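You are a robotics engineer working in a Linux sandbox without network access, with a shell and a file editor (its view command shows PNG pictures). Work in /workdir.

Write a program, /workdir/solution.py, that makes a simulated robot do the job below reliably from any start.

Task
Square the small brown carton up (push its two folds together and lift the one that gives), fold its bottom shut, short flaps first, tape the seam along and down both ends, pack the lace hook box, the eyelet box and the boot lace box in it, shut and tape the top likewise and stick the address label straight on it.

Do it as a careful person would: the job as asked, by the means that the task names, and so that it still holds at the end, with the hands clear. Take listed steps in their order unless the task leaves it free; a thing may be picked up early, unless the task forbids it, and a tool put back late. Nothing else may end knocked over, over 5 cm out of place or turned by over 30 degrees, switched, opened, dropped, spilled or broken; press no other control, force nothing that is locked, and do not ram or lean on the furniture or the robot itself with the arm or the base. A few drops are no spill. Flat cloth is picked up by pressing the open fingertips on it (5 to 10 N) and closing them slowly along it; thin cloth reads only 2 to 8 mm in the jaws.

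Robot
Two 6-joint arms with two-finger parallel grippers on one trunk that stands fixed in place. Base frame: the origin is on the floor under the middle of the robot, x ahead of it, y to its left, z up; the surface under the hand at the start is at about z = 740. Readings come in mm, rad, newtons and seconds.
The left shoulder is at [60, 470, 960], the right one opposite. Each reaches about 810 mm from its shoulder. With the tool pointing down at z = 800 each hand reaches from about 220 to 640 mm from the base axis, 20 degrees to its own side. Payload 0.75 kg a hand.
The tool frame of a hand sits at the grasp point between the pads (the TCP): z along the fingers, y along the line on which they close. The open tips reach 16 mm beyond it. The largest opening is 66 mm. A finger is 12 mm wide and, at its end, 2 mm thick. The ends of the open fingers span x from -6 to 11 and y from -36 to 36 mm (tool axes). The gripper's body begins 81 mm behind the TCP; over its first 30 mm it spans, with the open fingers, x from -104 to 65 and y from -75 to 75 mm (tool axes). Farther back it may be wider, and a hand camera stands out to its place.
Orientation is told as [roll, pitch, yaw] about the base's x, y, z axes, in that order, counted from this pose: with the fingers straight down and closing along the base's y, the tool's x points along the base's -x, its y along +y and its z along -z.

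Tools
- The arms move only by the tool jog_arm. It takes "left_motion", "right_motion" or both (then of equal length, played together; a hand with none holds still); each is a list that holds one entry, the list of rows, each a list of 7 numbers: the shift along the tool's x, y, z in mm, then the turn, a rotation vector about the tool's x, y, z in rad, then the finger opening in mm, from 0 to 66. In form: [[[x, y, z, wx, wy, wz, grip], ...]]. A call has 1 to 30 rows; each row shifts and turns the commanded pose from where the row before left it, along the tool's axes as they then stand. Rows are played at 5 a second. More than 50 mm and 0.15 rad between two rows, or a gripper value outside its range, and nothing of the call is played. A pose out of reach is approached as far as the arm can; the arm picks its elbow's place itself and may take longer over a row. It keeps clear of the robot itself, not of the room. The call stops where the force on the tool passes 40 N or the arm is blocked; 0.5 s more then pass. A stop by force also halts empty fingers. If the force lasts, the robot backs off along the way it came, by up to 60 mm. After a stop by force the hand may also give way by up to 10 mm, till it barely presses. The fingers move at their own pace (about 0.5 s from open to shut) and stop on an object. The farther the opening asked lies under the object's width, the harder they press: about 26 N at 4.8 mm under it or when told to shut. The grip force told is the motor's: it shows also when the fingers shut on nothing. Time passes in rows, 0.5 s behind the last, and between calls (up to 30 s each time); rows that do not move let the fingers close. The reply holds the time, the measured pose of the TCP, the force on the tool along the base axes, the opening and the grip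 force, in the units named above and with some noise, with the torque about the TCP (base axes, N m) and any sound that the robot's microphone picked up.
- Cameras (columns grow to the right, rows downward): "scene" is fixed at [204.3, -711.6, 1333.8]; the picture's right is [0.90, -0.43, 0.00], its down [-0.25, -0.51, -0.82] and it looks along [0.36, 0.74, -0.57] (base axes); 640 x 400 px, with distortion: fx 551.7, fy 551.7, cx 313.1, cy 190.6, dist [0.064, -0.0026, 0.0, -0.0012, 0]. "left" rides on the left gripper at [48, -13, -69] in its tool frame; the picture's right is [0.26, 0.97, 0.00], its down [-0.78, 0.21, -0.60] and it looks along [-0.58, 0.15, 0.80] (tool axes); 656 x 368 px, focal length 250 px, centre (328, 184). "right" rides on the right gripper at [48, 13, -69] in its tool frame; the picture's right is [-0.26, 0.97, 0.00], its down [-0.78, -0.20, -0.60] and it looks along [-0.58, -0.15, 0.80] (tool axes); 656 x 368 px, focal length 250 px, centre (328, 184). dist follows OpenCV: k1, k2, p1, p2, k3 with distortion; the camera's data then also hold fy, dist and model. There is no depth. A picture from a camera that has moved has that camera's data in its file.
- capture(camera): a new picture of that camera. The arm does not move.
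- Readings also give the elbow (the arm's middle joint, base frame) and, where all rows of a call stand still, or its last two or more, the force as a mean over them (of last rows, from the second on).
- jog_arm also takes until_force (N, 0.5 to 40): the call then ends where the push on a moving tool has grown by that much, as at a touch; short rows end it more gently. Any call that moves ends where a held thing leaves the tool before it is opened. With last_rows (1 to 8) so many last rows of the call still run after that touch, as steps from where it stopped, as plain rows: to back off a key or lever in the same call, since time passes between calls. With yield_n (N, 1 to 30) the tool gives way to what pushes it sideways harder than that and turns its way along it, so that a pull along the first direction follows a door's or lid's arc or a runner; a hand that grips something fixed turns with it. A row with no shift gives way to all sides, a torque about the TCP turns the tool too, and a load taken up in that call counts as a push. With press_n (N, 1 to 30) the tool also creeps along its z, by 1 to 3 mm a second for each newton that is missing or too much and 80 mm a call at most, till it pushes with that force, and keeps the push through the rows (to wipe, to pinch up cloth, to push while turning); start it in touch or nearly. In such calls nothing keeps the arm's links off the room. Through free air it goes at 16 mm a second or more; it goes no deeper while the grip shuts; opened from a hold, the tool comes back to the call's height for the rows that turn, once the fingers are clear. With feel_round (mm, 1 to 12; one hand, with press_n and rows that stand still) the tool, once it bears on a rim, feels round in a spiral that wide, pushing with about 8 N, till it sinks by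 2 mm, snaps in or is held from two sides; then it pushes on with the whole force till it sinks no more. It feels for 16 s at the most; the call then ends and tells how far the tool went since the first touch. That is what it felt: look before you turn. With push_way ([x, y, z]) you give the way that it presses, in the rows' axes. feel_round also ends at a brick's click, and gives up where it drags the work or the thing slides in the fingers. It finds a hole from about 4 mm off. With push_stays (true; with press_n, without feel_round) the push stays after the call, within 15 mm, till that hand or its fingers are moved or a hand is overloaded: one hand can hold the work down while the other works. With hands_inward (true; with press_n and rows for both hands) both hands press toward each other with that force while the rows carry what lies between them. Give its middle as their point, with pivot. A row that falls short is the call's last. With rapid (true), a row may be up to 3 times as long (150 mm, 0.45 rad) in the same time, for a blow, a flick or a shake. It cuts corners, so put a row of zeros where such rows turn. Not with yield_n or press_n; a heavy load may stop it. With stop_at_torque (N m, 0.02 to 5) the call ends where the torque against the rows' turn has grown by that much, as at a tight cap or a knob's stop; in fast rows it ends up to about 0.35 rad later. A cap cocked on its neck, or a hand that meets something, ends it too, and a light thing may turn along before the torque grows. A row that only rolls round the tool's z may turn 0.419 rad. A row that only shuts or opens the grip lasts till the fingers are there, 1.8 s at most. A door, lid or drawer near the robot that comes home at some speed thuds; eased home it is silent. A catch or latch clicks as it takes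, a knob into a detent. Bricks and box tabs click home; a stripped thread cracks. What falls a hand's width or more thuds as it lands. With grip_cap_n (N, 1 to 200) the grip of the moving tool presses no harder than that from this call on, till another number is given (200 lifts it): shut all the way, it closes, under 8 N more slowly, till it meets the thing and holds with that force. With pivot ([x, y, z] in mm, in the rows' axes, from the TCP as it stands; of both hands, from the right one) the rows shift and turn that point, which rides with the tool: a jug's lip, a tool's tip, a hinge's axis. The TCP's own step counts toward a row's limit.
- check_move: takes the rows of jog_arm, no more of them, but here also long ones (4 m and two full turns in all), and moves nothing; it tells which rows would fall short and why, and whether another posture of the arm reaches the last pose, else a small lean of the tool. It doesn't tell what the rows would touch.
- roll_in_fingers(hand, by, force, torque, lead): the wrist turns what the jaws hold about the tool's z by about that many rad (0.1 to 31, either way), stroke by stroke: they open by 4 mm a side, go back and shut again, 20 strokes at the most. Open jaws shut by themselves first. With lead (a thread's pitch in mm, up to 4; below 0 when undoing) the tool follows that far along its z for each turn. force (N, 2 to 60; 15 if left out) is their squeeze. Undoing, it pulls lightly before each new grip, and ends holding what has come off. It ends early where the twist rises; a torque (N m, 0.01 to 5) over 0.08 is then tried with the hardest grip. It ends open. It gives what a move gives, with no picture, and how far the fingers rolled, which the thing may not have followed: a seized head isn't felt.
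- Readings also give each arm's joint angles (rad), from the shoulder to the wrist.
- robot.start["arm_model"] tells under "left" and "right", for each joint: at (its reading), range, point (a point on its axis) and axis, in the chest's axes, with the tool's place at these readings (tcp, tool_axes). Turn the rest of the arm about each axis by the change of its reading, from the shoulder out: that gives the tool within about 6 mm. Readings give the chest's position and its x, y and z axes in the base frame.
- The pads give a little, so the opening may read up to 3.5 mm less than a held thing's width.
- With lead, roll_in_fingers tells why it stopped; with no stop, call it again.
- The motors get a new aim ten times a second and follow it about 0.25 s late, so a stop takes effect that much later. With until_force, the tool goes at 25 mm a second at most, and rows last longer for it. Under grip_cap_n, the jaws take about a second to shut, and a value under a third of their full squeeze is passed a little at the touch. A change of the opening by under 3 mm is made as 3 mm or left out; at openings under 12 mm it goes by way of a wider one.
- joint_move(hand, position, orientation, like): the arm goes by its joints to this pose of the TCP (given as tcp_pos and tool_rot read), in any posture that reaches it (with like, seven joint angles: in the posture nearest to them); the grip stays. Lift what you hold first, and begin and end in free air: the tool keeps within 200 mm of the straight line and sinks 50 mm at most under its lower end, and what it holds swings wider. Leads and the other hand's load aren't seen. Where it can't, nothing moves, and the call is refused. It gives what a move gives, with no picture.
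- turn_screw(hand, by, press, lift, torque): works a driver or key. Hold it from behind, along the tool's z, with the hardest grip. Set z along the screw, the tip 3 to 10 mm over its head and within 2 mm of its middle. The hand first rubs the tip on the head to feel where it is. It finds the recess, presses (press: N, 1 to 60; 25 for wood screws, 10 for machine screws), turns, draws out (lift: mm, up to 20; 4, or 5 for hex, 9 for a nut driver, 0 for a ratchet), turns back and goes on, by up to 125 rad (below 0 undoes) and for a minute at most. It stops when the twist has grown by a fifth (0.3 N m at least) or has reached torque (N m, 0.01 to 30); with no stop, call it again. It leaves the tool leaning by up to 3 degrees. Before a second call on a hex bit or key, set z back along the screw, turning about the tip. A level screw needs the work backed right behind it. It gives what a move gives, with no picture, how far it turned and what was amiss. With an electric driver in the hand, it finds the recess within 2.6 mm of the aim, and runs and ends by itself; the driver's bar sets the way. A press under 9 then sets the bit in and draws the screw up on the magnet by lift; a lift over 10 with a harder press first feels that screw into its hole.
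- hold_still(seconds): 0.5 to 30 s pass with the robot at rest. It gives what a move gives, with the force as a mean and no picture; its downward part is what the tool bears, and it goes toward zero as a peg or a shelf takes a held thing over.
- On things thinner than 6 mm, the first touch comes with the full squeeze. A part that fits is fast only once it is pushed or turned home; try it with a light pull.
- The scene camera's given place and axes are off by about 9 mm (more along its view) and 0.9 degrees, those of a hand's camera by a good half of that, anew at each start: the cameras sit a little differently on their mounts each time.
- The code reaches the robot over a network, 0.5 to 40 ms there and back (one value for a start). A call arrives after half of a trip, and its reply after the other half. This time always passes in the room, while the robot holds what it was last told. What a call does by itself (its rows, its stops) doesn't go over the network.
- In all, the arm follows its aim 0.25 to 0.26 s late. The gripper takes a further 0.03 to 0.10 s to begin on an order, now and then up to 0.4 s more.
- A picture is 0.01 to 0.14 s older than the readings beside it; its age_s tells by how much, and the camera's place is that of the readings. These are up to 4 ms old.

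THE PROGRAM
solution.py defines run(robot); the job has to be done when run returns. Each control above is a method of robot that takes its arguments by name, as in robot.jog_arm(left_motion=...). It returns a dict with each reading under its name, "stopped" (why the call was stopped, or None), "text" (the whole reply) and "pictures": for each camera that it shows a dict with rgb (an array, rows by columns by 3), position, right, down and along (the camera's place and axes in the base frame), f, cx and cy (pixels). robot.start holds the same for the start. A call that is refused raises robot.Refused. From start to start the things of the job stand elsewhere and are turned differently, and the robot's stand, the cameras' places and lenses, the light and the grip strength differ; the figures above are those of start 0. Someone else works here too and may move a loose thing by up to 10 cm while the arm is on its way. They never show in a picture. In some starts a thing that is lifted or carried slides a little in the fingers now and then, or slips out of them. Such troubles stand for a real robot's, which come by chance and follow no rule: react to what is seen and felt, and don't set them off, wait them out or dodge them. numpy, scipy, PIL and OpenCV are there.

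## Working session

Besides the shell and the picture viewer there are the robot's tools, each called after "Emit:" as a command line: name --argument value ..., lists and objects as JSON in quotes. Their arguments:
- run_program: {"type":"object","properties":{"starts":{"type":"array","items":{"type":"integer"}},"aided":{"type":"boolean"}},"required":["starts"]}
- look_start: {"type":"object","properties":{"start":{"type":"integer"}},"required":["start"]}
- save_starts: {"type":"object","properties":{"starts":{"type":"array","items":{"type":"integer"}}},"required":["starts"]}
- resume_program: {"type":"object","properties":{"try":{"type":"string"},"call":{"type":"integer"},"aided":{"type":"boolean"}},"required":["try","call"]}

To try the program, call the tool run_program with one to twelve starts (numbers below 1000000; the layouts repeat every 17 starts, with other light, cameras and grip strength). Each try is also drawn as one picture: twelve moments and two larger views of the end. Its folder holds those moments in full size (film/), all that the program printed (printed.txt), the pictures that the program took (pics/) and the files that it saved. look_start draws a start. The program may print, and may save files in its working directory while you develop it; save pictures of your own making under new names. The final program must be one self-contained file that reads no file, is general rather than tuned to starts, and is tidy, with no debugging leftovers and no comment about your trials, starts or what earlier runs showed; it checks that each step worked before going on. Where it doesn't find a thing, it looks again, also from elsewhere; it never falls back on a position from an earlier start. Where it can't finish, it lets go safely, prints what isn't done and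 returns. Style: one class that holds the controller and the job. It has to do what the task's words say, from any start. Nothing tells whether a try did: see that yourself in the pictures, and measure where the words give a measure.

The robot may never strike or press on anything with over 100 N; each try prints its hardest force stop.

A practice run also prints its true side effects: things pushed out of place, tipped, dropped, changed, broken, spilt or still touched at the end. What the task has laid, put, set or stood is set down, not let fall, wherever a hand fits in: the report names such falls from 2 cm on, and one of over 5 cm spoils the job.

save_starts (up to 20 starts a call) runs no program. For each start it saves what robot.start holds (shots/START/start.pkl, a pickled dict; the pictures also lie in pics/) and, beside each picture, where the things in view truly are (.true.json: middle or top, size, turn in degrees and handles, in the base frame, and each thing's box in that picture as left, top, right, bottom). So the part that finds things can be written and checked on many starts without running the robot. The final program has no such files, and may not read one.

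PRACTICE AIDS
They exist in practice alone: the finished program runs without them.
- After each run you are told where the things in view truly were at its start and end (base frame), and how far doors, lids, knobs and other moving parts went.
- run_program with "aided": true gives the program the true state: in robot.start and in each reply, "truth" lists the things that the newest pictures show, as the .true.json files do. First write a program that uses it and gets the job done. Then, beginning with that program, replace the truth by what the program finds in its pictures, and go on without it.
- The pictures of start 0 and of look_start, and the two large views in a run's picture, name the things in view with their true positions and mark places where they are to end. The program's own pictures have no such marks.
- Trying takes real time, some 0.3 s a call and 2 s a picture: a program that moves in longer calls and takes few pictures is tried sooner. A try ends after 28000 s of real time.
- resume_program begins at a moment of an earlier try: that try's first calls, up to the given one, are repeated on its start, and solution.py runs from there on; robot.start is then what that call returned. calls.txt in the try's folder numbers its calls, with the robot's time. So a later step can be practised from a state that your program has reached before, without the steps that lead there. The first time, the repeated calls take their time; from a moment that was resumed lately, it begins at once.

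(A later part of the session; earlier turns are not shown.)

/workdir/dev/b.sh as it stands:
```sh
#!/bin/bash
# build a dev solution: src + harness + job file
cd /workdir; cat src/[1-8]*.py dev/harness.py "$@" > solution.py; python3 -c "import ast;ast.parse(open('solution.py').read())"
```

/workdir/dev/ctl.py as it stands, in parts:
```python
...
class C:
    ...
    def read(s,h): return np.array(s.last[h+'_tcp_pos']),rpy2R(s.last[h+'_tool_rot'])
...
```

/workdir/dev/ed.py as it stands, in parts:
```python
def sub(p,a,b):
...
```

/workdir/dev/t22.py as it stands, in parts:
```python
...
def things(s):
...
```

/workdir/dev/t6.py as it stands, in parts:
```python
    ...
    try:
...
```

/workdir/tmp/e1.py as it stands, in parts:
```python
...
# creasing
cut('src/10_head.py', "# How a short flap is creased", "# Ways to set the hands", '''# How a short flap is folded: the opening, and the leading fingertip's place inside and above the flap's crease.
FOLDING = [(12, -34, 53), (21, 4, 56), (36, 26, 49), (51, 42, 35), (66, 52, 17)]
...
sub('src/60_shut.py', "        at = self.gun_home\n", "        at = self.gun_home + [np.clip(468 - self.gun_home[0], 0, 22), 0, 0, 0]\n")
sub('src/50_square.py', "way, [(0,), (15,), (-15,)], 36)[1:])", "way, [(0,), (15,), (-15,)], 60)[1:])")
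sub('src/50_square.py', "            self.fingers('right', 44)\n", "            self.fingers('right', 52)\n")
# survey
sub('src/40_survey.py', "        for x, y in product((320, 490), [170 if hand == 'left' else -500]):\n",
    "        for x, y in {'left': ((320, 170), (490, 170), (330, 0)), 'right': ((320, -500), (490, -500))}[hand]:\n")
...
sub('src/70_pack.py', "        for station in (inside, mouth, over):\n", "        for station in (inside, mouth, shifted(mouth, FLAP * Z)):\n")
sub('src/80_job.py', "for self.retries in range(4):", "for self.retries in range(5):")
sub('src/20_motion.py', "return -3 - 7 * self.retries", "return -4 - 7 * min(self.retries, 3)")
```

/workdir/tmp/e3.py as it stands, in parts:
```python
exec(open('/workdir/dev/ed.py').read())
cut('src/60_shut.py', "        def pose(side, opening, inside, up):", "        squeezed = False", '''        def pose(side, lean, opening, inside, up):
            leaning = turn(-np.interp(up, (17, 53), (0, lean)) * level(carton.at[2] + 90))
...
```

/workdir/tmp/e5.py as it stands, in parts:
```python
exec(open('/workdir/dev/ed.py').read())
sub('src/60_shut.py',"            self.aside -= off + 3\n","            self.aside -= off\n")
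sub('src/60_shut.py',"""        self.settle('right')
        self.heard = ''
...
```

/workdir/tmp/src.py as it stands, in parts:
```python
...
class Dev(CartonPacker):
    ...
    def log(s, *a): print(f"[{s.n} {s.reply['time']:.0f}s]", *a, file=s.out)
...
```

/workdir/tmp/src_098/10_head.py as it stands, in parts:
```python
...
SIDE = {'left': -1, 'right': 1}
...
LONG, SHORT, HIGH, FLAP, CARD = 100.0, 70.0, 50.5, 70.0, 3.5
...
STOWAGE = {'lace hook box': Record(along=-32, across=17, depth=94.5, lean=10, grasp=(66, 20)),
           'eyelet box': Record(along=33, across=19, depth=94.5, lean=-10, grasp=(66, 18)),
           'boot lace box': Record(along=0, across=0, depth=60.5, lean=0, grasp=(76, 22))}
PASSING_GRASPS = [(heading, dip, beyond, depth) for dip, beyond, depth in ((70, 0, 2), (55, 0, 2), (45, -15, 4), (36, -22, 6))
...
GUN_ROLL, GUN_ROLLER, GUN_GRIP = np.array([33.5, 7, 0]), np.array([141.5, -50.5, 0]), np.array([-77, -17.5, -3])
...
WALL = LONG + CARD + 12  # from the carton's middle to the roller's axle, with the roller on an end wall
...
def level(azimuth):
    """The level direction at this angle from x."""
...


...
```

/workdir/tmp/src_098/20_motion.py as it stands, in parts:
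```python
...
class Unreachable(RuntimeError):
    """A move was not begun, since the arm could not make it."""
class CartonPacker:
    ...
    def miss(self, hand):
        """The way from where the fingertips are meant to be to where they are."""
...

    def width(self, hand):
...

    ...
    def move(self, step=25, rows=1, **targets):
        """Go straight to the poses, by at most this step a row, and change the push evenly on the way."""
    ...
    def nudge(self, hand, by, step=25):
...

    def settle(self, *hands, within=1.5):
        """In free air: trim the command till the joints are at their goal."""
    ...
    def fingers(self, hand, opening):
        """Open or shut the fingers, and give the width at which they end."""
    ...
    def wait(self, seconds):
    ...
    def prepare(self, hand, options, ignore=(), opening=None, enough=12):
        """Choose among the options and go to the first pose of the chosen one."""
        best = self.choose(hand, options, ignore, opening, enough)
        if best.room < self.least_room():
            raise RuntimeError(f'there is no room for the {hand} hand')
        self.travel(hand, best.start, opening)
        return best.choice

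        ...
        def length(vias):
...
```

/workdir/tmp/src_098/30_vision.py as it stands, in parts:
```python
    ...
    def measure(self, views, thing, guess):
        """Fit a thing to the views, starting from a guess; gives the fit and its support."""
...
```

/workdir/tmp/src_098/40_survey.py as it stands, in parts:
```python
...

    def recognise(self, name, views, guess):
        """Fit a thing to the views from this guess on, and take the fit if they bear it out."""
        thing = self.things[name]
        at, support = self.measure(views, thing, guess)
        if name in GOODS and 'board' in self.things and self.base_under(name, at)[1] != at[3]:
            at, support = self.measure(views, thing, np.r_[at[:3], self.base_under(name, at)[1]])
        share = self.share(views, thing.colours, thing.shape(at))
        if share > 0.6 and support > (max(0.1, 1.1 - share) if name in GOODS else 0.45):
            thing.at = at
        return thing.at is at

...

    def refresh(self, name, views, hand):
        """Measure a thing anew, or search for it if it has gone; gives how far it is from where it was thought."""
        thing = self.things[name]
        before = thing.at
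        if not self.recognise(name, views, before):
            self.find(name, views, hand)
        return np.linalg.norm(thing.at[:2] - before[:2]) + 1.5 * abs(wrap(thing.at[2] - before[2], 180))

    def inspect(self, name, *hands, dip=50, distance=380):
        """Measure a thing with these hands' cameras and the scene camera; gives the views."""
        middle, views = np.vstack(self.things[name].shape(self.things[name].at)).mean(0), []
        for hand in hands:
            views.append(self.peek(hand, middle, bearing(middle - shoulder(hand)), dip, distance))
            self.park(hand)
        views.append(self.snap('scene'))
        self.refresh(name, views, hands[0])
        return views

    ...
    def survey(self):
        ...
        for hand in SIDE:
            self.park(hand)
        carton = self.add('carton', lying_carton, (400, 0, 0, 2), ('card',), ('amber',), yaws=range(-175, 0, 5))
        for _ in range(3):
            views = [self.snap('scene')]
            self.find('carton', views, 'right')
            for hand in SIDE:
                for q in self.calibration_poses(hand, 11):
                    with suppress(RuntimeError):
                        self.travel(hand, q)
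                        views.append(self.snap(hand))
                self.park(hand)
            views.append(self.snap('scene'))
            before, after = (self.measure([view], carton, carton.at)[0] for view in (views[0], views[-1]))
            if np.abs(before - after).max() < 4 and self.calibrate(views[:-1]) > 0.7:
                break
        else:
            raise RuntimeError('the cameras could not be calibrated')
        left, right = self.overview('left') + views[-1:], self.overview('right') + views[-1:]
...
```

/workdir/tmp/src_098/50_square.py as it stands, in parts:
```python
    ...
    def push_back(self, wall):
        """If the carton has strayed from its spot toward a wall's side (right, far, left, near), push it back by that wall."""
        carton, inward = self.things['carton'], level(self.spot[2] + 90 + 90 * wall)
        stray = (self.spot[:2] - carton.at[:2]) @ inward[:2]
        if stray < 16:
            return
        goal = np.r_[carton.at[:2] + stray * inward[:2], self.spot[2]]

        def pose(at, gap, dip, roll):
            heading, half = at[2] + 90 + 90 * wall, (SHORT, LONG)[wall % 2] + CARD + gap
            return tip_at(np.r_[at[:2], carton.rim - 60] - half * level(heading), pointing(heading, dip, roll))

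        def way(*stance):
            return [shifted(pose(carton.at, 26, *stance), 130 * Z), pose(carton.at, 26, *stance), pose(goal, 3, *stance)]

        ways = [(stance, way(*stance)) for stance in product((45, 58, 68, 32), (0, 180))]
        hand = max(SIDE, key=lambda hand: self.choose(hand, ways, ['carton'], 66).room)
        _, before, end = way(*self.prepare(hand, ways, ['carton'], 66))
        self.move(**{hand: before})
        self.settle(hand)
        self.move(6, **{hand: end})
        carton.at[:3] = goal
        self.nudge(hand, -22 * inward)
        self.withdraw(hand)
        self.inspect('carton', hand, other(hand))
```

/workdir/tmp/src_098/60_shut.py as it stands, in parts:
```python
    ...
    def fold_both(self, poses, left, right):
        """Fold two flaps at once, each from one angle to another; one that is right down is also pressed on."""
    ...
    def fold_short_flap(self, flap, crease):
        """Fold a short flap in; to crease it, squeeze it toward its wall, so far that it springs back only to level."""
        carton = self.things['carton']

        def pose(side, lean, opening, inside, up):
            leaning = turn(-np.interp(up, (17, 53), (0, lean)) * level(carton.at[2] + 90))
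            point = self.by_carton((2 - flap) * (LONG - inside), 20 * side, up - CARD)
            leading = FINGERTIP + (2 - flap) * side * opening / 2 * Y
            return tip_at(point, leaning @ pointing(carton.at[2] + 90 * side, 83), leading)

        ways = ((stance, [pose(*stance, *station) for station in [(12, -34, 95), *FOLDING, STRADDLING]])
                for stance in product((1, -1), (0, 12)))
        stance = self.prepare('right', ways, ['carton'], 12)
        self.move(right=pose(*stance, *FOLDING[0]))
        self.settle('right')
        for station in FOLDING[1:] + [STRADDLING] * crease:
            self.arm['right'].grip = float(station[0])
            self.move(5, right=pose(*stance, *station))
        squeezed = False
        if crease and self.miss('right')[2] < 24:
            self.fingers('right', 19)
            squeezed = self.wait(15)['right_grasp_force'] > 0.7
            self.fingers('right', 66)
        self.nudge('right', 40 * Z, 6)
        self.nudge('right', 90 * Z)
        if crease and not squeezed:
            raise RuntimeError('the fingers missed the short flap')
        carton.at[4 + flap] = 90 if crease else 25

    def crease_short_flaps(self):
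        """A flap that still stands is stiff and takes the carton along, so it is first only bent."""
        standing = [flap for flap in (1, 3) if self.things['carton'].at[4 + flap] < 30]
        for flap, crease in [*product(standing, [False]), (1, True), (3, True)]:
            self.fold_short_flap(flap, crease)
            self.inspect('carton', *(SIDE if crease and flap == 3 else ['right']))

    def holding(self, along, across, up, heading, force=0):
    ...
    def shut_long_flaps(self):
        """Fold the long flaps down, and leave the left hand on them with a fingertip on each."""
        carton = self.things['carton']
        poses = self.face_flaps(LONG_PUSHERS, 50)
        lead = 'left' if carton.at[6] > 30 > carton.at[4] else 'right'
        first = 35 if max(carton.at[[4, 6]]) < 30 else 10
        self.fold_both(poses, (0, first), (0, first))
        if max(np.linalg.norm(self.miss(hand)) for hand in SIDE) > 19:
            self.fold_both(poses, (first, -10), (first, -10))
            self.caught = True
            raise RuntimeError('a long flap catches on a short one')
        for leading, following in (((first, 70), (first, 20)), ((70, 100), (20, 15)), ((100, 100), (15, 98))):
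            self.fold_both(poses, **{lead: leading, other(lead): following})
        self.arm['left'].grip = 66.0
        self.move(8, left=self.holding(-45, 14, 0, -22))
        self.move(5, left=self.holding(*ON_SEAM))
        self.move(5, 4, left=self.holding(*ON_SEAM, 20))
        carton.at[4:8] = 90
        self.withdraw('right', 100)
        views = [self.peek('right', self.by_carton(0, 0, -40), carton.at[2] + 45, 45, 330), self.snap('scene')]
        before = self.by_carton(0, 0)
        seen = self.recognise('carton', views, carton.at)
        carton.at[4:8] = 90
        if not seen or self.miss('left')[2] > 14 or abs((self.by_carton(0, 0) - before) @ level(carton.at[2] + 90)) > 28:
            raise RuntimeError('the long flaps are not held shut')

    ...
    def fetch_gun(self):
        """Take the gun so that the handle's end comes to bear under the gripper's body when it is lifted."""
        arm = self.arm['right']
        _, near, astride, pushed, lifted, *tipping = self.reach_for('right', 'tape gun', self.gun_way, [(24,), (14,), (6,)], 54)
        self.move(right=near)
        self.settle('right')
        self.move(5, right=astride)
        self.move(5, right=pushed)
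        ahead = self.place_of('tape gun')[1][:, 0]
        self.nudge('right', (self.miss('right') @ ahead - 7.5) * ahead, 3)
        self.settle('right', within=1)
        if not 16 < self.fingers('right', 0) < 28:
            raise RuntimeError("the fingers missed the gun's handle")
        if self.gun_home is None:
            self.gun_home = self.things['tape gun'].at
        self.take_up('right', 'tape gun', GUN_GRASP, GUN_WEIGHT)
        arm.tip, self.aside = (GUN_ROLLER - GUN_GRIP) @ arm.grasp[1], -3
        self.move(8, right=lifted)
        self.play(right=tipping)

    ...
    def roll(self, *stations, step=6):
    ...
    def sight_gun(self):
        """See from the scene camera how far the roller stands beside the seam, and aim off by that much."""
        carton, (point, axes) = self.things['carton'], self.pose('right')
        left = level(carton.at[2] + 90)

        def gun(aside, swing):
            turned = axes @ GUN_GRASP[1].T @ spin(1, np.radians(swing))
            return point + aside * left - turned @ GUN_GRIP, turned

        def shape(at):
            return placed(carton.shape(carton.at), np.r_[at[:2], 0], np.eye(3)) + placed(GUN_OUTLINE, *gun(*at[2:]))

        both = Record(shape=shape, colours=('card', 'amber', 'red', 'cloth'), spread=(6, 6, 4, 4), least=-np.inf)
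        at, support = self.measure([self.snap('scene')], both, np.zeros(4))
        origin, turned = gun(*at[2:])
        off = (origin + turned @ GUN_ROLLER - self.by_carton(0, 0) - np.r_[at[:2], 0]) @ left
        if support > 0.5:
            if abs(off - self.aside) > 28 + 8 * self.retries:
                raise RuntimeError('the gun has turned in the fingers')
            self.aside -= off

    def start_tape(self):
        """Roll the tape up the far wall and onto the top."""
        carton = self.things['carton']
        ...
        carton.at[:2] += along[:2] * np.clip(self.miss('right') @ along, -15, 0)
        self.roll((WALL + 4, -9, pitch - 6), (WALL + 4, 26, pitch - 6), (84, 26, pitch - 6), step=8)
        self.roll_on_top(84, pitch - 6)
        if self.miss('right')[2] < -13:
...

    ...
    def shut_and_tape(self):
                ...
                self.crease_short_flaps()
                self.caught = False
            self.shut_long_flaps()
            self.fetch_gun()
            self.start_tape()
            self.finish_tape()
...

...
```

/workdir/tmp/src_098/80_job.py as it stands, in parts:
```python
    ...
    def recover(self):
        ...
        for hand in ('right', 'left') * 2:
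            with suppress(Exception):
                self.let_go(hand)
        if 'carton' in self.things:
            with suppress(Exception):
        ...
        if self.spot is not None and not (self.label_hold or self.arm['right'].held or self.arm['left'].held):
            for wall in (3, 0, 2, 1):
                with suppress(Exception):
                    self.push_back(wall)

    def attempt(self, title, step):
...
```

```bash
cd /workdir && python3 dev/t18.py 098 | cut -c1-220 | head -40; cat dev/t18.py | head -30
```

```text
187 284 d-1
187 285 d1 [-0 d0] r -2/-47 r r -8/-15 r rr r rr r [-2 d-0] r -2/-27 r -1/-55 S
187 718 d2
187 719 d2 [14 d2] r 4/-46 r 8/-12 r !the left arm cannot r S !there is no room for
187 858 d-1
187 859 d1 [-2 d0] r 1/-44 r 4/-9 r rr rr r rr [-4 d-0] r 2/-23 rSr 1/-54 S
188 267 d-3
188 268 d-3 [-18 d-3] r 2/-47 r -6/-12 r rrr r r S [-21 d-10] -21/-11 -24/-11 -23/-12 -24/-10 -34/-10 -34/-9 -30/-34 -18/-30 -19/-10 -16/-33 -42/-32 -47/-10 -45/-34 -60/-35 -64/-8 -63/-32 -0/-29 r -4/-6 -6/-31 0/-60 20/-
188 403 d0
188 404 d0 [-2 d-0] r -1/-43 r r -7/-8 r rrr rr r rr [-12 d-0] -14/-6 -15/-6 -15/-7 -14/-6 -13/-6 -13/-5 -16/-29 -3/-29 r -3/-6 r -1/-35 S !the move was stopped !the move was stopped !the move was stopped !the move was s
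189 274 d0
189 275 d2 [-3 d1] r 10/-48 r 4/-14 r rrr r r rr [12 d1] 16/-24 16/-24 16/-23 17/-25 17/-24 18/-20 24/-34 38/-33 31/-17 32/-34 4/-36 r 2/-19 r 3/-43 S
189 699 d0
189 700 d2 [-1 d1] r 2/-35 r 1/3 r rr rr r r [3 d1] 1/-17 -2/-15 -1/-16 r -1/-14 r -3/-43 S
190 296 d1
190 297 d16 [68 d10] !the gun has turned in
190 361 d0
190 362 d1 !the move was stopped
190 409 d0
190 410 d0 [-3 d-0] r 7/-52 r -1/-17 r rr rr r rr [9 d0] r 8/-23 r 8/-51 S !a long flap catches o
190 902 d-0
190 903 d-0 [9 d2] 1/-39 2/-36 2/-36 1/-36 r 1/-36 r 2/-19 r rr r rr r [2 d2] r r 7/-36 rSr 6/-55 S
191 279 d0
191 280 d1 [-4 d0] r 10/-42 r 3/-10 r rrr r rr r [14 d0] r 12/-28 r 14/-58 S
191 625 d3
191 626 d4 [13 d4] r 9/-43 r 13/-10 r rr rr r rr [6 d2] 7/-20 7/-22 r 9/-21 r 7/-51 S
192 268 d-1
192 269 d-0 [-7 d-1] r 2/-47 r -2/-14 r rrr r rr r [6 d-1] r 6/-22 r 4/-52 S
192 616 d0
192 617 d-0 [-7 d-0] r 5/-45 r 8/-11 r rrr r r rr [2 d-1] r 3/-19 r -1/-50 S
193 320 d1
193 321 d2 [14 d3] 21/-43 21/-39 r 14/-39 rr 7/-10 r rrr r rr r [20 d1] 21/-20 23/-19 22/-21 23/-20 23/-19 23/-16 23/-31 36/-30 40/-16 37/-33 13/-33 r 13/-14 r 9/-36 S
193 713 d2
193 714 d2 [8 d2] !the gun has turned in
193 786 d2
193 787 d3 [18 d4] !the gun has turned in
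193 855 d-0
193 856 d0 [-2 d1] !the gun has turned in
193 934 d2
193 935 d2 [9 d2] !the gun has turned in
import sys,re,glob,numpy as np
for d in sorted(glob.glob('/workdir/runs/'+sys.argv[1]+'*')):
    out=[]; cur=None
    for l in open(d+'/log.txt'):
        m=re.search(r'^\[(\d+) .*\.(\w+):\d+ .*ROLLER\[([^]]*)\] turned\[([^]]*)\]',l)
        if 'TROUBLE tape' in l and cur is not None: cur.append('!'+l.split('TROUBLE')[1][7:28].strip())
        if 'heard' in l and cur is not None: cur.append(re.search(r'heard: ([a-z, ]*)',l).group(1).replace('rip','r').replace('snap','S').replace(', ',''))
        if not m: continue
        ro=np.array(m[3].split(),float); tu=np.array(m[4].split(),float)
        if m[2]=='fetch_gun': cur=[f'{m[1]} d{tu[1]:.0f}']; out.append(cur); seen=set()
        elif cur is not None:
            k=(m[2],ro[0]>0)
            if k not in seen and m[2] in('start_tape','round_near_edge'): cur.append(f'[{ro[1]:.0f} d{tu[1]:.0f}]'); seen.add(k)
            if m[2]=='roll_on_wall' : cur.append(f'{ro[1]:.0f}/{ro[2]:.0f}')
    for c in out: print(d[-3:],' '.join(c))
```

```bash
cd /workdir && python3 - <<'EOF'
exec(open('/workdir/dev/ed.py').read())
sub('src/10_head.py',"Record(along=33, across=19","Record(along=29, across=19")
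sub('src/10_head.py',"Record(along=0, across=0, depth=60.5","Record(along=-8, across=0, depth=60.5")
f='src/40_survey.py' if 'def recognise' in open('src/40_survey.py').read() else 'src/30_vision.py'
sub(f,'''    def recognise(self, name, views, guess):
        """Fit a thing to the views from this guess on, and take the fit if they bear it out."""
        thing = self.things[name]
        at, support = self.measure(views, thing, guess)
''','''    def recognise(self, name, views, *guesses):
        """Fit a thing to the views from these guesses on, and take the best fit if they bear it out."""
        thing = self.things[name]
        at, support = max((self.measure(views, thing, guess) for guess in guesses), key=lambda fit: fit[1])
''')
sub(f,'''    def refresh(self, name, views, hand):
        """Measure a thing anew, or search for it if it has gone; gives how far it is from where it was thought."""
        thing = self.things[name]
        before = thing.at
        if not self.recognise(name, views, before):
''','''    def refresh(self, name, views, hand, slides=(0,)):
        """Measure a thing anew, or search for it if it has gone; gives how far it is from where it was thought.

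        The slides tell how far it may have been pushed along its length.
        """
        thing = self.things[name]
        before = thing.at
        guesses = [np.r_[before[:2] + slide * level(before[2])[:2], before[2:]] for slide in slides]
        if not self.recognise(name, views, *guesses):
''')
sub(f,"def inspect(self, name, *hands, dip=50, distance=380):","def inspect(self, name, *hands, dip=50, distance=380, slides=(0,)):")
sub(f,"self.refresh(name, views, hands[0])","self.refresh(name, views, hands[0], slides)")
f='src/60_shut.py'
sub(f,'''            self.inspect('carton', *(SIDE if crease and flap == 3 else ['right']))
''','''            hands = SIDE if crease and flap == 3 else ['right']
            self.inspect('carton', *hands, slides=np.multiply((0, 20, 40), flap - 2))
''')
sub(f,'''        squeezed = False
        if crease and self.miss('right')[2] < 24:
            self.fingers('right', 19)
            squeezed = self.wait(15)['right_grasp_force'] > 0.7
            self.fingers('right', 66)
        self.nudge('right', 40 * Z, 6)
        self.nudge('right', 90 * Z)
        if crease and not squeezed:
''','''        squeezed = blocked = False
        if crease and self.miss('right')[2] < 24:
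            self.fingers('right', 19)
            squeezed = self.wait(15)['right_grasp_force'] > 0.7
            blocked = self.width('right') > 29 and carton.shape is upright_carton
            self.fingers('right', 66)
        self.nudge('right', 40 * Z, 6)
        self.nudge('right', 90 * Z)
        if blocked:
            self.draw_goods(partial(pose, *stance, 12))
            raise RuntimeError('the goods are in the way of a short flap')
        if crease and not squeezed:
''')
sub(f,'''    def crease_short_flaps(self):
''','''    def draw_goods(self, pose):
        """With the fingertips on it, draw the uppermost box away from an end wall; pose(inside, up) is told from there."""
        self.fingers('right', 12)
        self.move(right=pose(LONG - 4, 40))
        self.settle('right')
        self.move(8, right=pose(LONG - 4, -29))
        for inside in (LONG - 4, LONG + 16):
            self.move(3, 3, right=(*pose(inside, -32), -9 * Z))
        self.nudge('right', 20 * Z, 6)
        self.nudge('right', 120 * Z)

    def crease_short_flaps(self):
''')
sub(f,'''        self.fold_both(poses, (0, first), (0, first))
        if max(np.linalg.norm(self.miss(hand)) for hand in SIDE) > 19:
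            self.fold_both(poses, (first, -10), (first, -10))
            self.caught = True
            raise RuntimeError('a long flap catches on a short one')
''','''        self.caught = True
        self.fold_both(poses, (0, first), (0, first))
        if max(np.linalg.norm(self.miss(hand)) for hand in SIDE) > 19:
            self.fold_both(poses, (first, -10), (first, -10))
            raise RuntimeError('a long flap catches on a short one')
        self.caught = False
''')
sub(f,"(GUN_ROLLER - GUN_GRIP) @ arm.grasp[1], -3\n","(GUN_ROLLER - GUN_GRIP) @ arm.grasp[1], -6\n")
sub(f,'''        """See from the scene camera how far the roller stands beside the seam, and aim off by that much."""
''','''        """See from the scene camera how far the roller stands beside the seam, and aim off by that much.

        That works only from the right, since from the left the gun's plate hides the roll.
        """
        if self.nominal['scene'][0][1] > 0:
            return
''')
sub(f,"self.aside -= off\n","self.aside -= off + 3\n")
sub(f,'''        self.roll((WALL + 4, -9, pitch - 6), (WALL + 4, 26, pitch - 6), (84, 26, pitch - 6), step=8)
''','''        self.roll((WALL + 4, -9, pitch - 6), (WALL + 4, 26, pitch - 6), step=8)
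        self.aside -= 2
        self.roll((84, 26, pitch - 6), step=8)
''')
sub(f,'''                self.caught = False
            self.shut_long_flaps()
''','''                self.caught = False
            self.put_back()
            self.shut_long_flaps()
''')
sub('src/80_job.py','''            for wall in (3, 0, 2, 1):
                with suppress(Exception):
                    self.push_back(wall)
''','''            with suppress(Exception):
                self.put_back()
''')
sub('src/50_square.py',"        if stray < 16:\n","        if stray < 18:\n")
s=open('src/50_square.py').read()
s=s.rstrip('\n')+'''

    def put_back(self):
        """Push the carton back to its spot by each wall that a hand has room for."""
        for wall in (3, 0, 2, 1):
            with suppress(Unreachable):
                self.push_back(wall)
'''
open('src/50_square.py','w').write(s)
sub('src/20_motion.py',"raise RuntimeError(f'there is no room for the {hand} hand')","raise Unreachable(f'there is no room for the {hand} hand')")
EOF
grep -n "Unreachable" src/*.py; sed -n '/def route/,/def travel/p' src/20_motion.py
```

```text
src/20_motion.py:7:class Unreachable(RuntimeError):
src/20_motion.py:130:                raise Unreachable(f'the {hand} arm cannot reach its place')
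src/20_motion.py:270:            raise Unreachable(f'there is no room for the {hand} hand')
src/50_square.py:294:            with suppress(Unreachable):
src/60_shut.py:245:            except Unreachable:
    def route(self, hand, goal, opening, direct=True, margin=18):
        """A joint path to the goal that keeps clear of everything: straight, or by via points found from both ends.

        A load is tipped little more or less on the way than at the ends.
        """
        ends, obstacles = np.array([self.arm[hand].goal, goal]), self.obstacles()
        at_ends = self.clearances(hand, ends, obstacles, opening)

        def tilts(path):
            return chain(hand, path).axes[:, 2] @ (self.arm[hand].grasp[1][2] if self.arm[hand].held else np.zeros(3))

        def free(a, b):
            path = joint_line(a, b)
            slack = 0.36 - 0.015 * margin
            if tilts(path).min() < 0.75 * tilts(ends).min() - slack or tilts(path).max() > tilts(ends).max() + 3 * slack:
                return False
            need = np.minimum(margin, (at_ends - 1 + row_count(path[:, None], ends)[..., None]).min(1))
            rolled_straight = np.abs(np.diff(np.r_[a[3], path[:, 3]])) @ (np.abs(path[:, 4]) < 0.2)
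            return rolled_straight < 0.1 and (self.clearances(hand, path, obstacles, opening) >= need).all()

        def length(vias):
            return sum(row_count(a, b) + 10 * (a[4] * b[4] < 0) for a, b in zip(vias, vias[1:]))

        def extended(tree, via):
            nearest = sorted(tree, key=lambda vias: length(vias) + 1.5 * length([vias[-1], via]))[:3]
            return next(([*vias, via] for vias in nearest if free(vias[-1], via)), None)

        trees, found = [[[end]] for end in ends], [ends] if direct and free(*ends) else []
        for attempt in range(0 if found else 900):
            via = self.via_point(hand, ends, min(1.0, 0.3 + attempt / 150))
            if abs(via[4]) > 0.3 and free(via, via):
                head, tail = grown = [extended(tree, via) for tree in trees]
                for tree, vias in zip(trees, grown):
                    tree += [vias] if vias else []
                found += [head + tail[-2::-1]] if head and tail else []
            if found and attempt > 70:
                break
            margin -= 0.014
        if not found:
            raise RuntimeError(f'there is no free way for the {hand} arm')
        vias = min(found, key=length)
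        return np.vstack([joint_line(a, b) for a, b in zip(vias, vias[1:])])

    def via_point(self, hand, ends, scale):
        """Random joint angles above one end of a route, or off its middle."""
        if self.random.random() < 0.5:
            q = ends[self.random.integers(2)]
            lift = (Z + self.random.normal(0, 0.4, 3)) * self.random.uniform(0, 260) * scale
            via = inverse(hand, [shifted(forward(hand, q), lift)], np.sign(q[4]))[0]
            return np.r_[via[:3], q[3:]] if abs(via[4]) < 0.3 or np.abs(via - q)[3:].max() > 0.7 else via
        middle = ends[0] + (ends[1] - ends[0]) * self.random.random(6)
        return middle + scale * self.random.normal([0, -0.4, 0, 0, 0, 0], [0.3, 0.4, 0.4, 0.8, 0.8, 0.8])

    def travel(self, hand, goal, opening=None):
```

```bash
cd /workdir && python3 - <<'EOF'
exec(open('/workdir/dev/ed.py').read())
sub('src/20_motion.py',"raise Unreachable(f'there is no room for the {hand} hand')","raise RuntimeError(f'there is no room for the {hand} hand')")
sub('src/50_square.py',"            with suppress(Unreachable):\n                self.push_back","            with suppress(RuntimeError):\n                self.push_back")
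sub('src/50_square.py',"        self.move(6, **{hand: end})\n        carton.at[:3] = goal","        with suppress(RuntimeError):\n            self.move(6, **{hand: end})\n        carton.at[:3] = goal")
sub('src/60_shut.py',"        self.caught = True\n        self.fold_both(poses, (0, first)","        self.caught = min(carton.at[[4, 6]]) < 30\n        self.fold_both(poses, (0, first)")
EOF
sed -n '/def shut_long_flaps/,/self.arm/p' src/60_shut.py; cat dev/mall.sh; grep -n "start" dev/mock.py | head -20
```

```text
    def shut_long_flaps(self):
        """Fold the long flaps down, and leave the left hand on them with a fingertip on each."""
        carton = self.things['carton']
        poses = self.face_flaps(LONG_PUSHERS, 50)
        lead = 'left' if carton.at[6] > 30 > carton.at[4] else 'right'
        first = 35 if max(carton.at[[4, 6]]) < 30 else 10
        self.caught = min(carton.at[[4, 6]]) < 30
        self.fold_both(poses, (0, first), (0, first))
        if max(np.linalg.norm(self.miss(hand)) for hand in SIDE) > 19:
            self.fold_both(poses, (first, -10), (first, -10))
            raise RuntimeError('a long flap catches on a short one')
        self.caught = False
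        for leading, following in (((first, 70), (first, 20)), ((70, 100), (20, 15)), ((100, 100), (15, 98))):
            self.fold_both(poses, **{lead: leading, other(lead): following})
        self.arm['left'].grip = 66.0
#!/bin/bash
cd /workdir; (python3 dev/t6.py 0 2 4 6 8 10 12 14 16 > tmp/m1.txt &  python3 dev/t6.py 1 3 5 7 9 11 13 15 > tmp/m2.txt; wait); cat tmp/m1.txt tmp/m2.txt | sort -n | cut -c1-${W:-330}
11:    def __init__(r,i): r.start=pickle.load(open(f'/workdir/shots/{i}/start.pkl','rb')); r.t=0
14:        super().__init__(Robot(i)); T=L[i]; s.out=open(f'log{i}.txt','w',buffering=1); s.nominal['scene']=(s.robot.start['pictures']['scene']['position'],None); s.rooms=[]
42:        s.travel(hand,b.start,opening); return b.choice
```

```bash
cd /workdir && cat > dev/j8.py <<'EOF'
job0 = job
def job(s):
    if int(s.robot.start['left_tcp_pos'][0] * 10) % 4 == 0: STOWAGE['boot lace box'].along = 8; s.log('PROVOKE')
    job0(s)
EOF
dev/b.sh dev/j3.py dev/j8.py; W=200 dev/mall.sh; rm -rf tmp/src_099; cp -r src tmp/src_099; rm -f tmp/ck/*; df -h /workdir | tail -1
```

```text
0 ok drag[-45. -27.] B[10. 30.  4.] U[ 389. -150.   25.] T[0. 0. 0.] P[300.   0.   0. 740.] P[300.   0.   0. 740.] P[300.   0.   0. 740.] 1140s cpu13
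1 ok drag[-12.   3.] B[10.  0.  0.] U[ 399. -180.   25.] T[0. 0. 0.] P[300.   0.   0. 740.] P[300.   0.   0. 740.] P[300.   0.   0. 740.] 1130s cpu11
2 ok drag[ -7. -18.] B[ 10. -10.   0.] U[ 379. -190.   25.] T[0. 0. 0.] P[300.   0.   0. 740.] P[300.   0.   0. 740.] P[300.   0.   0. 740.] 1113s cpu10
3 ok drag[-25.  37.] B[ 10. -10.   0.] U[ 379. -190.   25.] T[0. 0. 0.] P[300.   0.   0. 740.] P[300.   0.   0. 740.] P[300.   0.   0. 740.] 1212s cpu12
4 ok drag[-11.   1.] B[ 10. -10.   0.] U[ 379. -230.   25.] T[0. 0. 0.] P[300.   0.   0. 749.] P[300.   0.   0. 749.] 1200s cpu27
5 ok drag[-0. -1.] B[ 10. -10.   0.] U[ 389. -210.   25.] T[0. 0. 0.] P[327.  33.   4. 779.] P[327.  33.   4. 779.] 1077s cpu11
6 ok drag[-6. 27.] B[ 10. -10.   0.] U[ 379. -190.   25.] T[0. 0. 0.] P[300.   0.   0. 740.] P[300.   0.   0. 740.] P[300.   0.   0. 740.] 1163s cpu9
7 ok drag[-10. -30.] B[10.  0.  0.] U[ 399. -180.   25.] T[0. 0. 0.] P[300.   0.   0. 740.] P[300.   0.   0. 740.] P[300.   0.   0. 740.] 1204s cpu11
8 ok drag[ 0. -1.] B[ 10. -10.   0.] U[ 399. -190.   25.] T[0. 0. 0.] P[300.   0.   0. 740.] P[300.   0.   0. 740.] P[300.   0.   0. 740.] 1185s cpu10
9 ok drag[-18.  20.] B[ 10. -10.   0.] U[ 379. -190.   25.] T[0. 0. 0.] P[300.   0.   0. 740.] P[300.   0.   0. 740.] P[300.   0.   0. 740.] 1183s cpu11
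10 ok drag[ 20. -17.] B[ 10. -10.   0.] turn_over:r5(tape gun#12/s30@3/40) U[ 379. -210.   25.] T[0. 0. 0.] P[327.  26.  -1. 779.] P[327.  26.  -1. 779.] 1105s cpu24
11 ok drag[-3.  9.] B[20. 20.  4.] turn_over:r2(tape gun#12/s27@39/40) U[ 389. -160.   25.] T[0. 0. 0.] P[300.   0.   0. 740.] P[300.   0.   0. 740.] P[300.   0.   0. 740.] 1190s cpu35
12 ok drag[-38. -11.] B[ 10. -10.   0.] U[ 379. -190.   25.] T[0. 0. 0.] P[393.  49.   0. 779.] P[393.  49.   0. 779.] P[360.  40.   0. 749.] 1120s cpu11
13 ok drag[-10. -33.] B[10.  0.  0.] U[ 399. -180.   25.] T[0. 0. 0.] P[300.   0.   0. 740.] P[345.  80.   1. 779.] P[300.  80.   0. 749.] 1121s cpu11
14 ok drag[-0. -1.] B[ 10. -10.   0.] U[ 369. -220.   25.] T[0. 0. 0.] P[300.  20.   0. 749.] P[300.  20.   0. 749.] 1147s cpu20
15 ok drag[-52.  53.] B[ 10. -10.   0.] U[ 379. -190.   25.] T[0. 0. 0.] P[320.   0.   0. 740.] P[320.   0.   0. 740.] P[320.  20.   0. 740.] 1207s cpu12
16 ok drag[-52.  21.] B[ 10. -20.   0.] U[ 369. -200.   25.] T[ 30. -20.  -8.] P[376.  51.  13. 781.] P[360. -20.   0. 749.] 1108s cpu15
/dev/vda        252G  7.1G   75G   9% /
```

Emit:
run_program --starts '[199,200,201,202,203,204,205,206,207,208,209,210]' --aided true

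```text
start 199: the program ran to its end; ended at 1433 s after 688 calls; force stops 0; side effects: lace box on the floor; lace box was dropped, not set down; picture: runs/099_start199/film.png
truly, at the start (base frame, mm): small brown carton middle [468.0, -200.0, 742.0], turned -90.0 degrees; lace hook box middle [393.0, 220.0, 766.0], turned -90.0 degrees; small brown carton inside top [423.0, -200.0, 813.0], turned -90.0 degrees; eyelet box middle [393.0, 133.0, 765.0], turned -90.0 degrees; boot lace box middle [393.0, 49.0, 764.0], turned -90.0 degrees; address label middle [572.0, 120.0, 815.0], turned -90.0 degrees; small brown carton back wall middle [468.0, -340.0, 751.0], turned to 178.0 degrees (shut 90.0, open 0.0); small brown carton back bottom flap middle [382.0, -340.0, 751.0], turned to 0.0 degrees (shut 90.0, open 0.0); small brown carton back top flap middle [554.0, -340.0, 751.0], turned to 0.0 degrees (shut 90.0, open 0.0); goods board middle [393.0, 135.0, 744.0], turned -90.0 degrees; small brown carton left wall middle [468.0, -170.0, 748.0], turned to 2.0 degrees (shut 90.0, open 0.0); small brown carton front bottom flap middle [382.0, -200.0, 742.0], turned to 0.0 degrees (shut 90.0, open 0.0); small brown carton left bottom flap middle [386.0, -170.0, 748.0], turned to 0.0 degrees (shut 90.0, open 0.0); small brown carton front top flap middle [554.0, -200.0, 742.0], turned to 0.0 degrees (shut 90.0, open 0.0); small brown carton left top flap middle [550.0, -170.0, 748.0], turned to 0.0 degrees (shut 90.0, open 0.0); red tape gun middle [498.0, -530.0, 769.0], turned 0.0 degrees
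truly, at the end (base frame, mm): small brown carton middle [295.0, -143.0, 792.0], turned 54.0 degrees; lace hook box middle [323.0, -195.0, 764.0], turned 53.0 degrees; eyelet box middle [362.0, -144.0, 763.0], turned 51.0 degrees; address label middle [572.0, 120.0, 815.0], turned -90.0 degrees; edge fence middle [593.0, 552.0, 769.0], turned -180.0 degrees; striker plate middle [593.0, 614.0, 765.0], turned -180.0 degrees
truly, parts that move: small brown carton back wall turns from 90 (shut) to 0 (open) degrees: 178 at the start, 45 to 178 on the way, 92.6 at the end; small brown carton back bottom flap turns from 90 (shut) to 0 (open) degrees: 0 at the start, -7 to 90.5 on the way, 90 at the end; small brown carton back top flap turns from 90 (shut) to 0 (open) degrees: 0 at the start, -2 to 4.4 on the way, 1.3 at the end; small brown carton left wall turns from 90 (shut) to 0 (open) degrees: 2 at the start, 2 to 135 on the way, 87.4 at the end; small brown carton front bottom flap turns from 90 (shut) to 0 (open) degrees: 0 at the start, 0 to 90.4 on the way, 90.2 at the end; small brown carton left bottom flap turns from 90 (shut) to 0 (open) degrees: 0 at the start, 0 to 154.8 on the way, 89.9 at the end; small brown carton front top flap turns from 90 (shut) to 0 (open) degrees: 0 at the start, -1.6 to 1.9 on the way, -0.5 at the end; small brown carton left top flap turns from 90 (shut) to 0 (open) degrees: 0 at the start, 0 to 0 on the way, 0 at the end
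Trouble in pack2: the move was stopped (stopped in row 11 (right hand): the held thing left the tool; the commanded pose is now the measured one).
Trouble in pack2: there is no place to pass the boot lace box on.
Trouble in pack2: there is no place to pass the boot lace box on.
Trouble in pack2: there is no place to pass the boot lace box on.
Trouble in pack2: there is no place to pass the boot lace box on.

start 200: the program ran to its end; ended at 1634 s after 810 calls; force stops 0; side effects: none; picture: runs/099_start200/film.png
truly, at the start (base frame, mm): small brown carton middle [395.0, -118.0, 742.0], turned -76.0 degrees; lace hook box middle [342.0, 251.0, 766.0], turned -89.0 degrees; small brown carton inside top [352.0, -129.0, 813.0], turned -76.0 degrees; eyelet box middle [344.0, 164.0, 765.0], turned -89.0 degrees; boot lace box middle [345.0, 80.0, 764.0], turned -89.0 degrees; address label middle [472.0, 234.0, 815.0], turned -94.0 degrees; goods board middle [344.0, 166.0, 744.0], turned -89.0 degrees; small brown carton left bottom flap middle [307.0, -109.0, 748.0], turned to 0.0 degrees (shut 90.0, open 0.0); small brown carton front bottom flap middle [311.0, -139.0, 742.0], turned to 0.0 degrees (shut 90.0, open 0.0); small brown carton left wall middle [387.0, -89.0, 748.0], turned to 2.0 degrees (shut 90.0, open 0.0); label feeder middle [498.0, 232.0, 777.0], turned -94.0 degrees; small brown carton back bottom flap middle [345.0, -275.0, 751.0], turned to 0.0 degrees (shut 90.0, open 0.0); small brown carton left top flap middle [467.0, -69.0, 748.0], turned to 0.0 degrees (shut 90.0, open 0.0); small brown carton back wall middle [429.0, -254.0, 751.0], turned to 178.0 degrees (shut 90.0, open 0.0); small brown carton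 front top flap middle [479.0, -97.0, 742.0], turned to 0.0 degrees (shut 90.0, open 0.0); small brown carton back top flap middle [513.0, -233.0, 751.0], turned to 0.0 degrees (shut 90.0, open 0.0)
truly, at the end (base frame, mm): small brown carton middle [306.0, -146.0, 792.0], turned 48.0 degrees; address label middle [358.0, -186.0, 845.0], turned 139.0 degrees; orange t-shirt middle [456.0, -848.0, 784.0], its own corners (two of the hem, then the upper outer ends) [[550.0, -839.0, 744.0], [446.0, -867.0, 742.0], [537.0, -719.0, 752.0], [525.0, -907.0, 741.0]], the middle of its top edge [346.0, -815.0, 744.0], 12% lying open; edge fence middle [543.0, 602.0, 769.0], turned -180.0 degrees; label feeder middle [498.0, 232.0, 777.0], turned -94.0 degrees; striker plate middle [543.0, 664.0, 765.0], turned -180.0 degrees
truly, parts that move: small brown carton left bottom flap turns from 90 (shut) to 0 (open) degrees: 0 at the start, 0 to 153 on the way, 89.9 at the end; small brown carton front bottom flap turns from 90 (shut) to 0 (open) degrees: 0 at the start, 0 to 90.4 on the way, 90 at the end; small brown carton left wall turns from 90 (shut) to 0 (open) degrees: 2 at the start, 2 to 135 on the way, 87.6 at the end; small brown carton back bottom flap turns from 90 (shut) to 0 (open) degrees: 0 at the start, -18.2 to 90.4 on the way, 90 at the end; small brown carton left top flap turns from 90 (shut) to 0 (open) degrees: 0 at the start, 0 to 142.8 on the way, 90 at the end; small brown carton back wall turns from 90 (shut) to 0 (open) degrees: 178 at the start, 45 to 178 on the way, 92.4 at the end; small brown carton front top flap turns from 90 (shut) to 0 (open) degrees: 0 at the start, -2.8 to 90.4 on the way, 90.4 at the end; small brown carton back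 top flap turns from 90 (shut) to 0 (open) degrees: 0 at the start, -1.9 to 90.4 on the way, 90.2 at the end

start 201: the program ran to its end; ended at 1583 s after 781 calls; force stops 1, the hardest at 40 N; side effects: none; picture: runs/099_start201/film.png
truly, at the start (base frame, mm): small brown carton middle [426.0, -173.0, 742.0], turned -108.0 degrees; lace hook box middle [329.0, 21.0, 766.0], turned 91.0 degrees; small brown carton inside top [383.0, -159.0, 813.0], turned -108.0 degrees; eyelet box middle [328.0, 108.0, 765.0], turned 91.0 degrees; boot lace box middle [327.0, 192.0, 764.0], turned 91.0 degrees; address label middle [522.0, 159.0, 815.0], turned -82.0 degrees; goods board middle [328.0, 106.0, 744.0], turned 91.0 degrees; small brown carton left bottom flap middle [357.0, -119.0, 748.0], turned to 0.0 degrees (shut 90.0, open 0.0); small brown carton left wall middle [435.0, -144.0, 748.0], turned to 2.0 degrees (shut 90.0, open 0.0); small brown carton front bottom flap middle [344.0, -146.0, 742.0], turned to 0.0 degrees (shut 90.0, open 0.0); small brown carton back bottom flap middle [301.0, -280.0, 751.0], turned to 0.0 degrees (shut 90.0, open 0.0); small brown carton back wall middle [383.0, -306.0, 751.0], turned to 178.0 degrees (shut 90.0, open 0.0); small brown carton left top flap middle [513.0, -170.0, 748.0], turned to 0.0 degrees (shut 90.0, open 0.0); small brown carton front top flap middle [508.0, -199.0, 742.0], turned to 0.0 degrees (shut 90.0, open 0.0); small brown carton back top flap middle [465.0, -333.0, 751.0], turned to 0.0 degrees (shut 90.0, open 0.0); label feeder middle [547.0, 162.0, 777.0], turned -82.0 degrees
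truly, at the end (base frame, mm): small brown carton middle [308.0, -157.0, 792.0], turned 50.0 degrees; address label middle [355.0, -201.0, 845.0], turned 140.0 degrees; small brown carton back top flap middle [395.0, -222.0, 843.0], turned to 90.2 degrees (shut 90.0, open 0.0); red tape gun middle [476.0, -531.0, 769.0], turned -8.0 degrees; small brown carton front top flap middle [336.0, -180.0, 843.0], turned to 90.4 degrees (shut 90.0, open 0.0); small brown carton right top flap middle [409.0, -151.0, 839.0], turned to 90.0 degrees (shut 90.0, open 0.0)
truly, parts that move: small brown carton left bottom flap turns from 90 (shut) to 0 (open) degrees: 0 at the start, 0 to 155 on the way, 89.9 at the end; small brown carton left wall turns from 90 (shut) to 0 (open) degrees: 2 at the start, 2 to 135 on the way, 87.2 at the end; small brown carton front bottom flap turns from 90 (shut) to 0 (open) degrees: 0 at the start, 0 to 90.4 on the way, 90 at the end; small brown carton back bottom flap turns from 90 (shut) to 0 (open) degrees: 0 at the start, -12.4 to 90.4 on the way, 90 at the end; small brown carton back wall turns from 90 (shut) to 0 (open) degrees: 178 at the start, 45 to 178 on the way, 92.8 at the end; small brown carton left top flap turns from 90 (shut) to 0 (open) degrees: 0 at the start, 0 to 152 on the way, 91 at the end; small brown carton front top flap turns from 90 (shut) to 0 (open) degrees: 0 at the start, -2.1 to 90.4 on the way, 90.4 at the end; small brown carton back top flap turns from 90 (shut) to 0 (open) degrees: 0 at the start, -2.2 to 90.4 on the way, 90.2 at the end
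Trouble in pack2: the move was stopped (stopped in row 1 (left hand): the force on the tool passed its limit at 40 N (the readings are from after the stop); the commanded pose is now the measured one).

start 202: the program ran to its end; ended at 1589 s after 793 calls; force stops 0; side effects: none; picture: runs/099_start202/film.png
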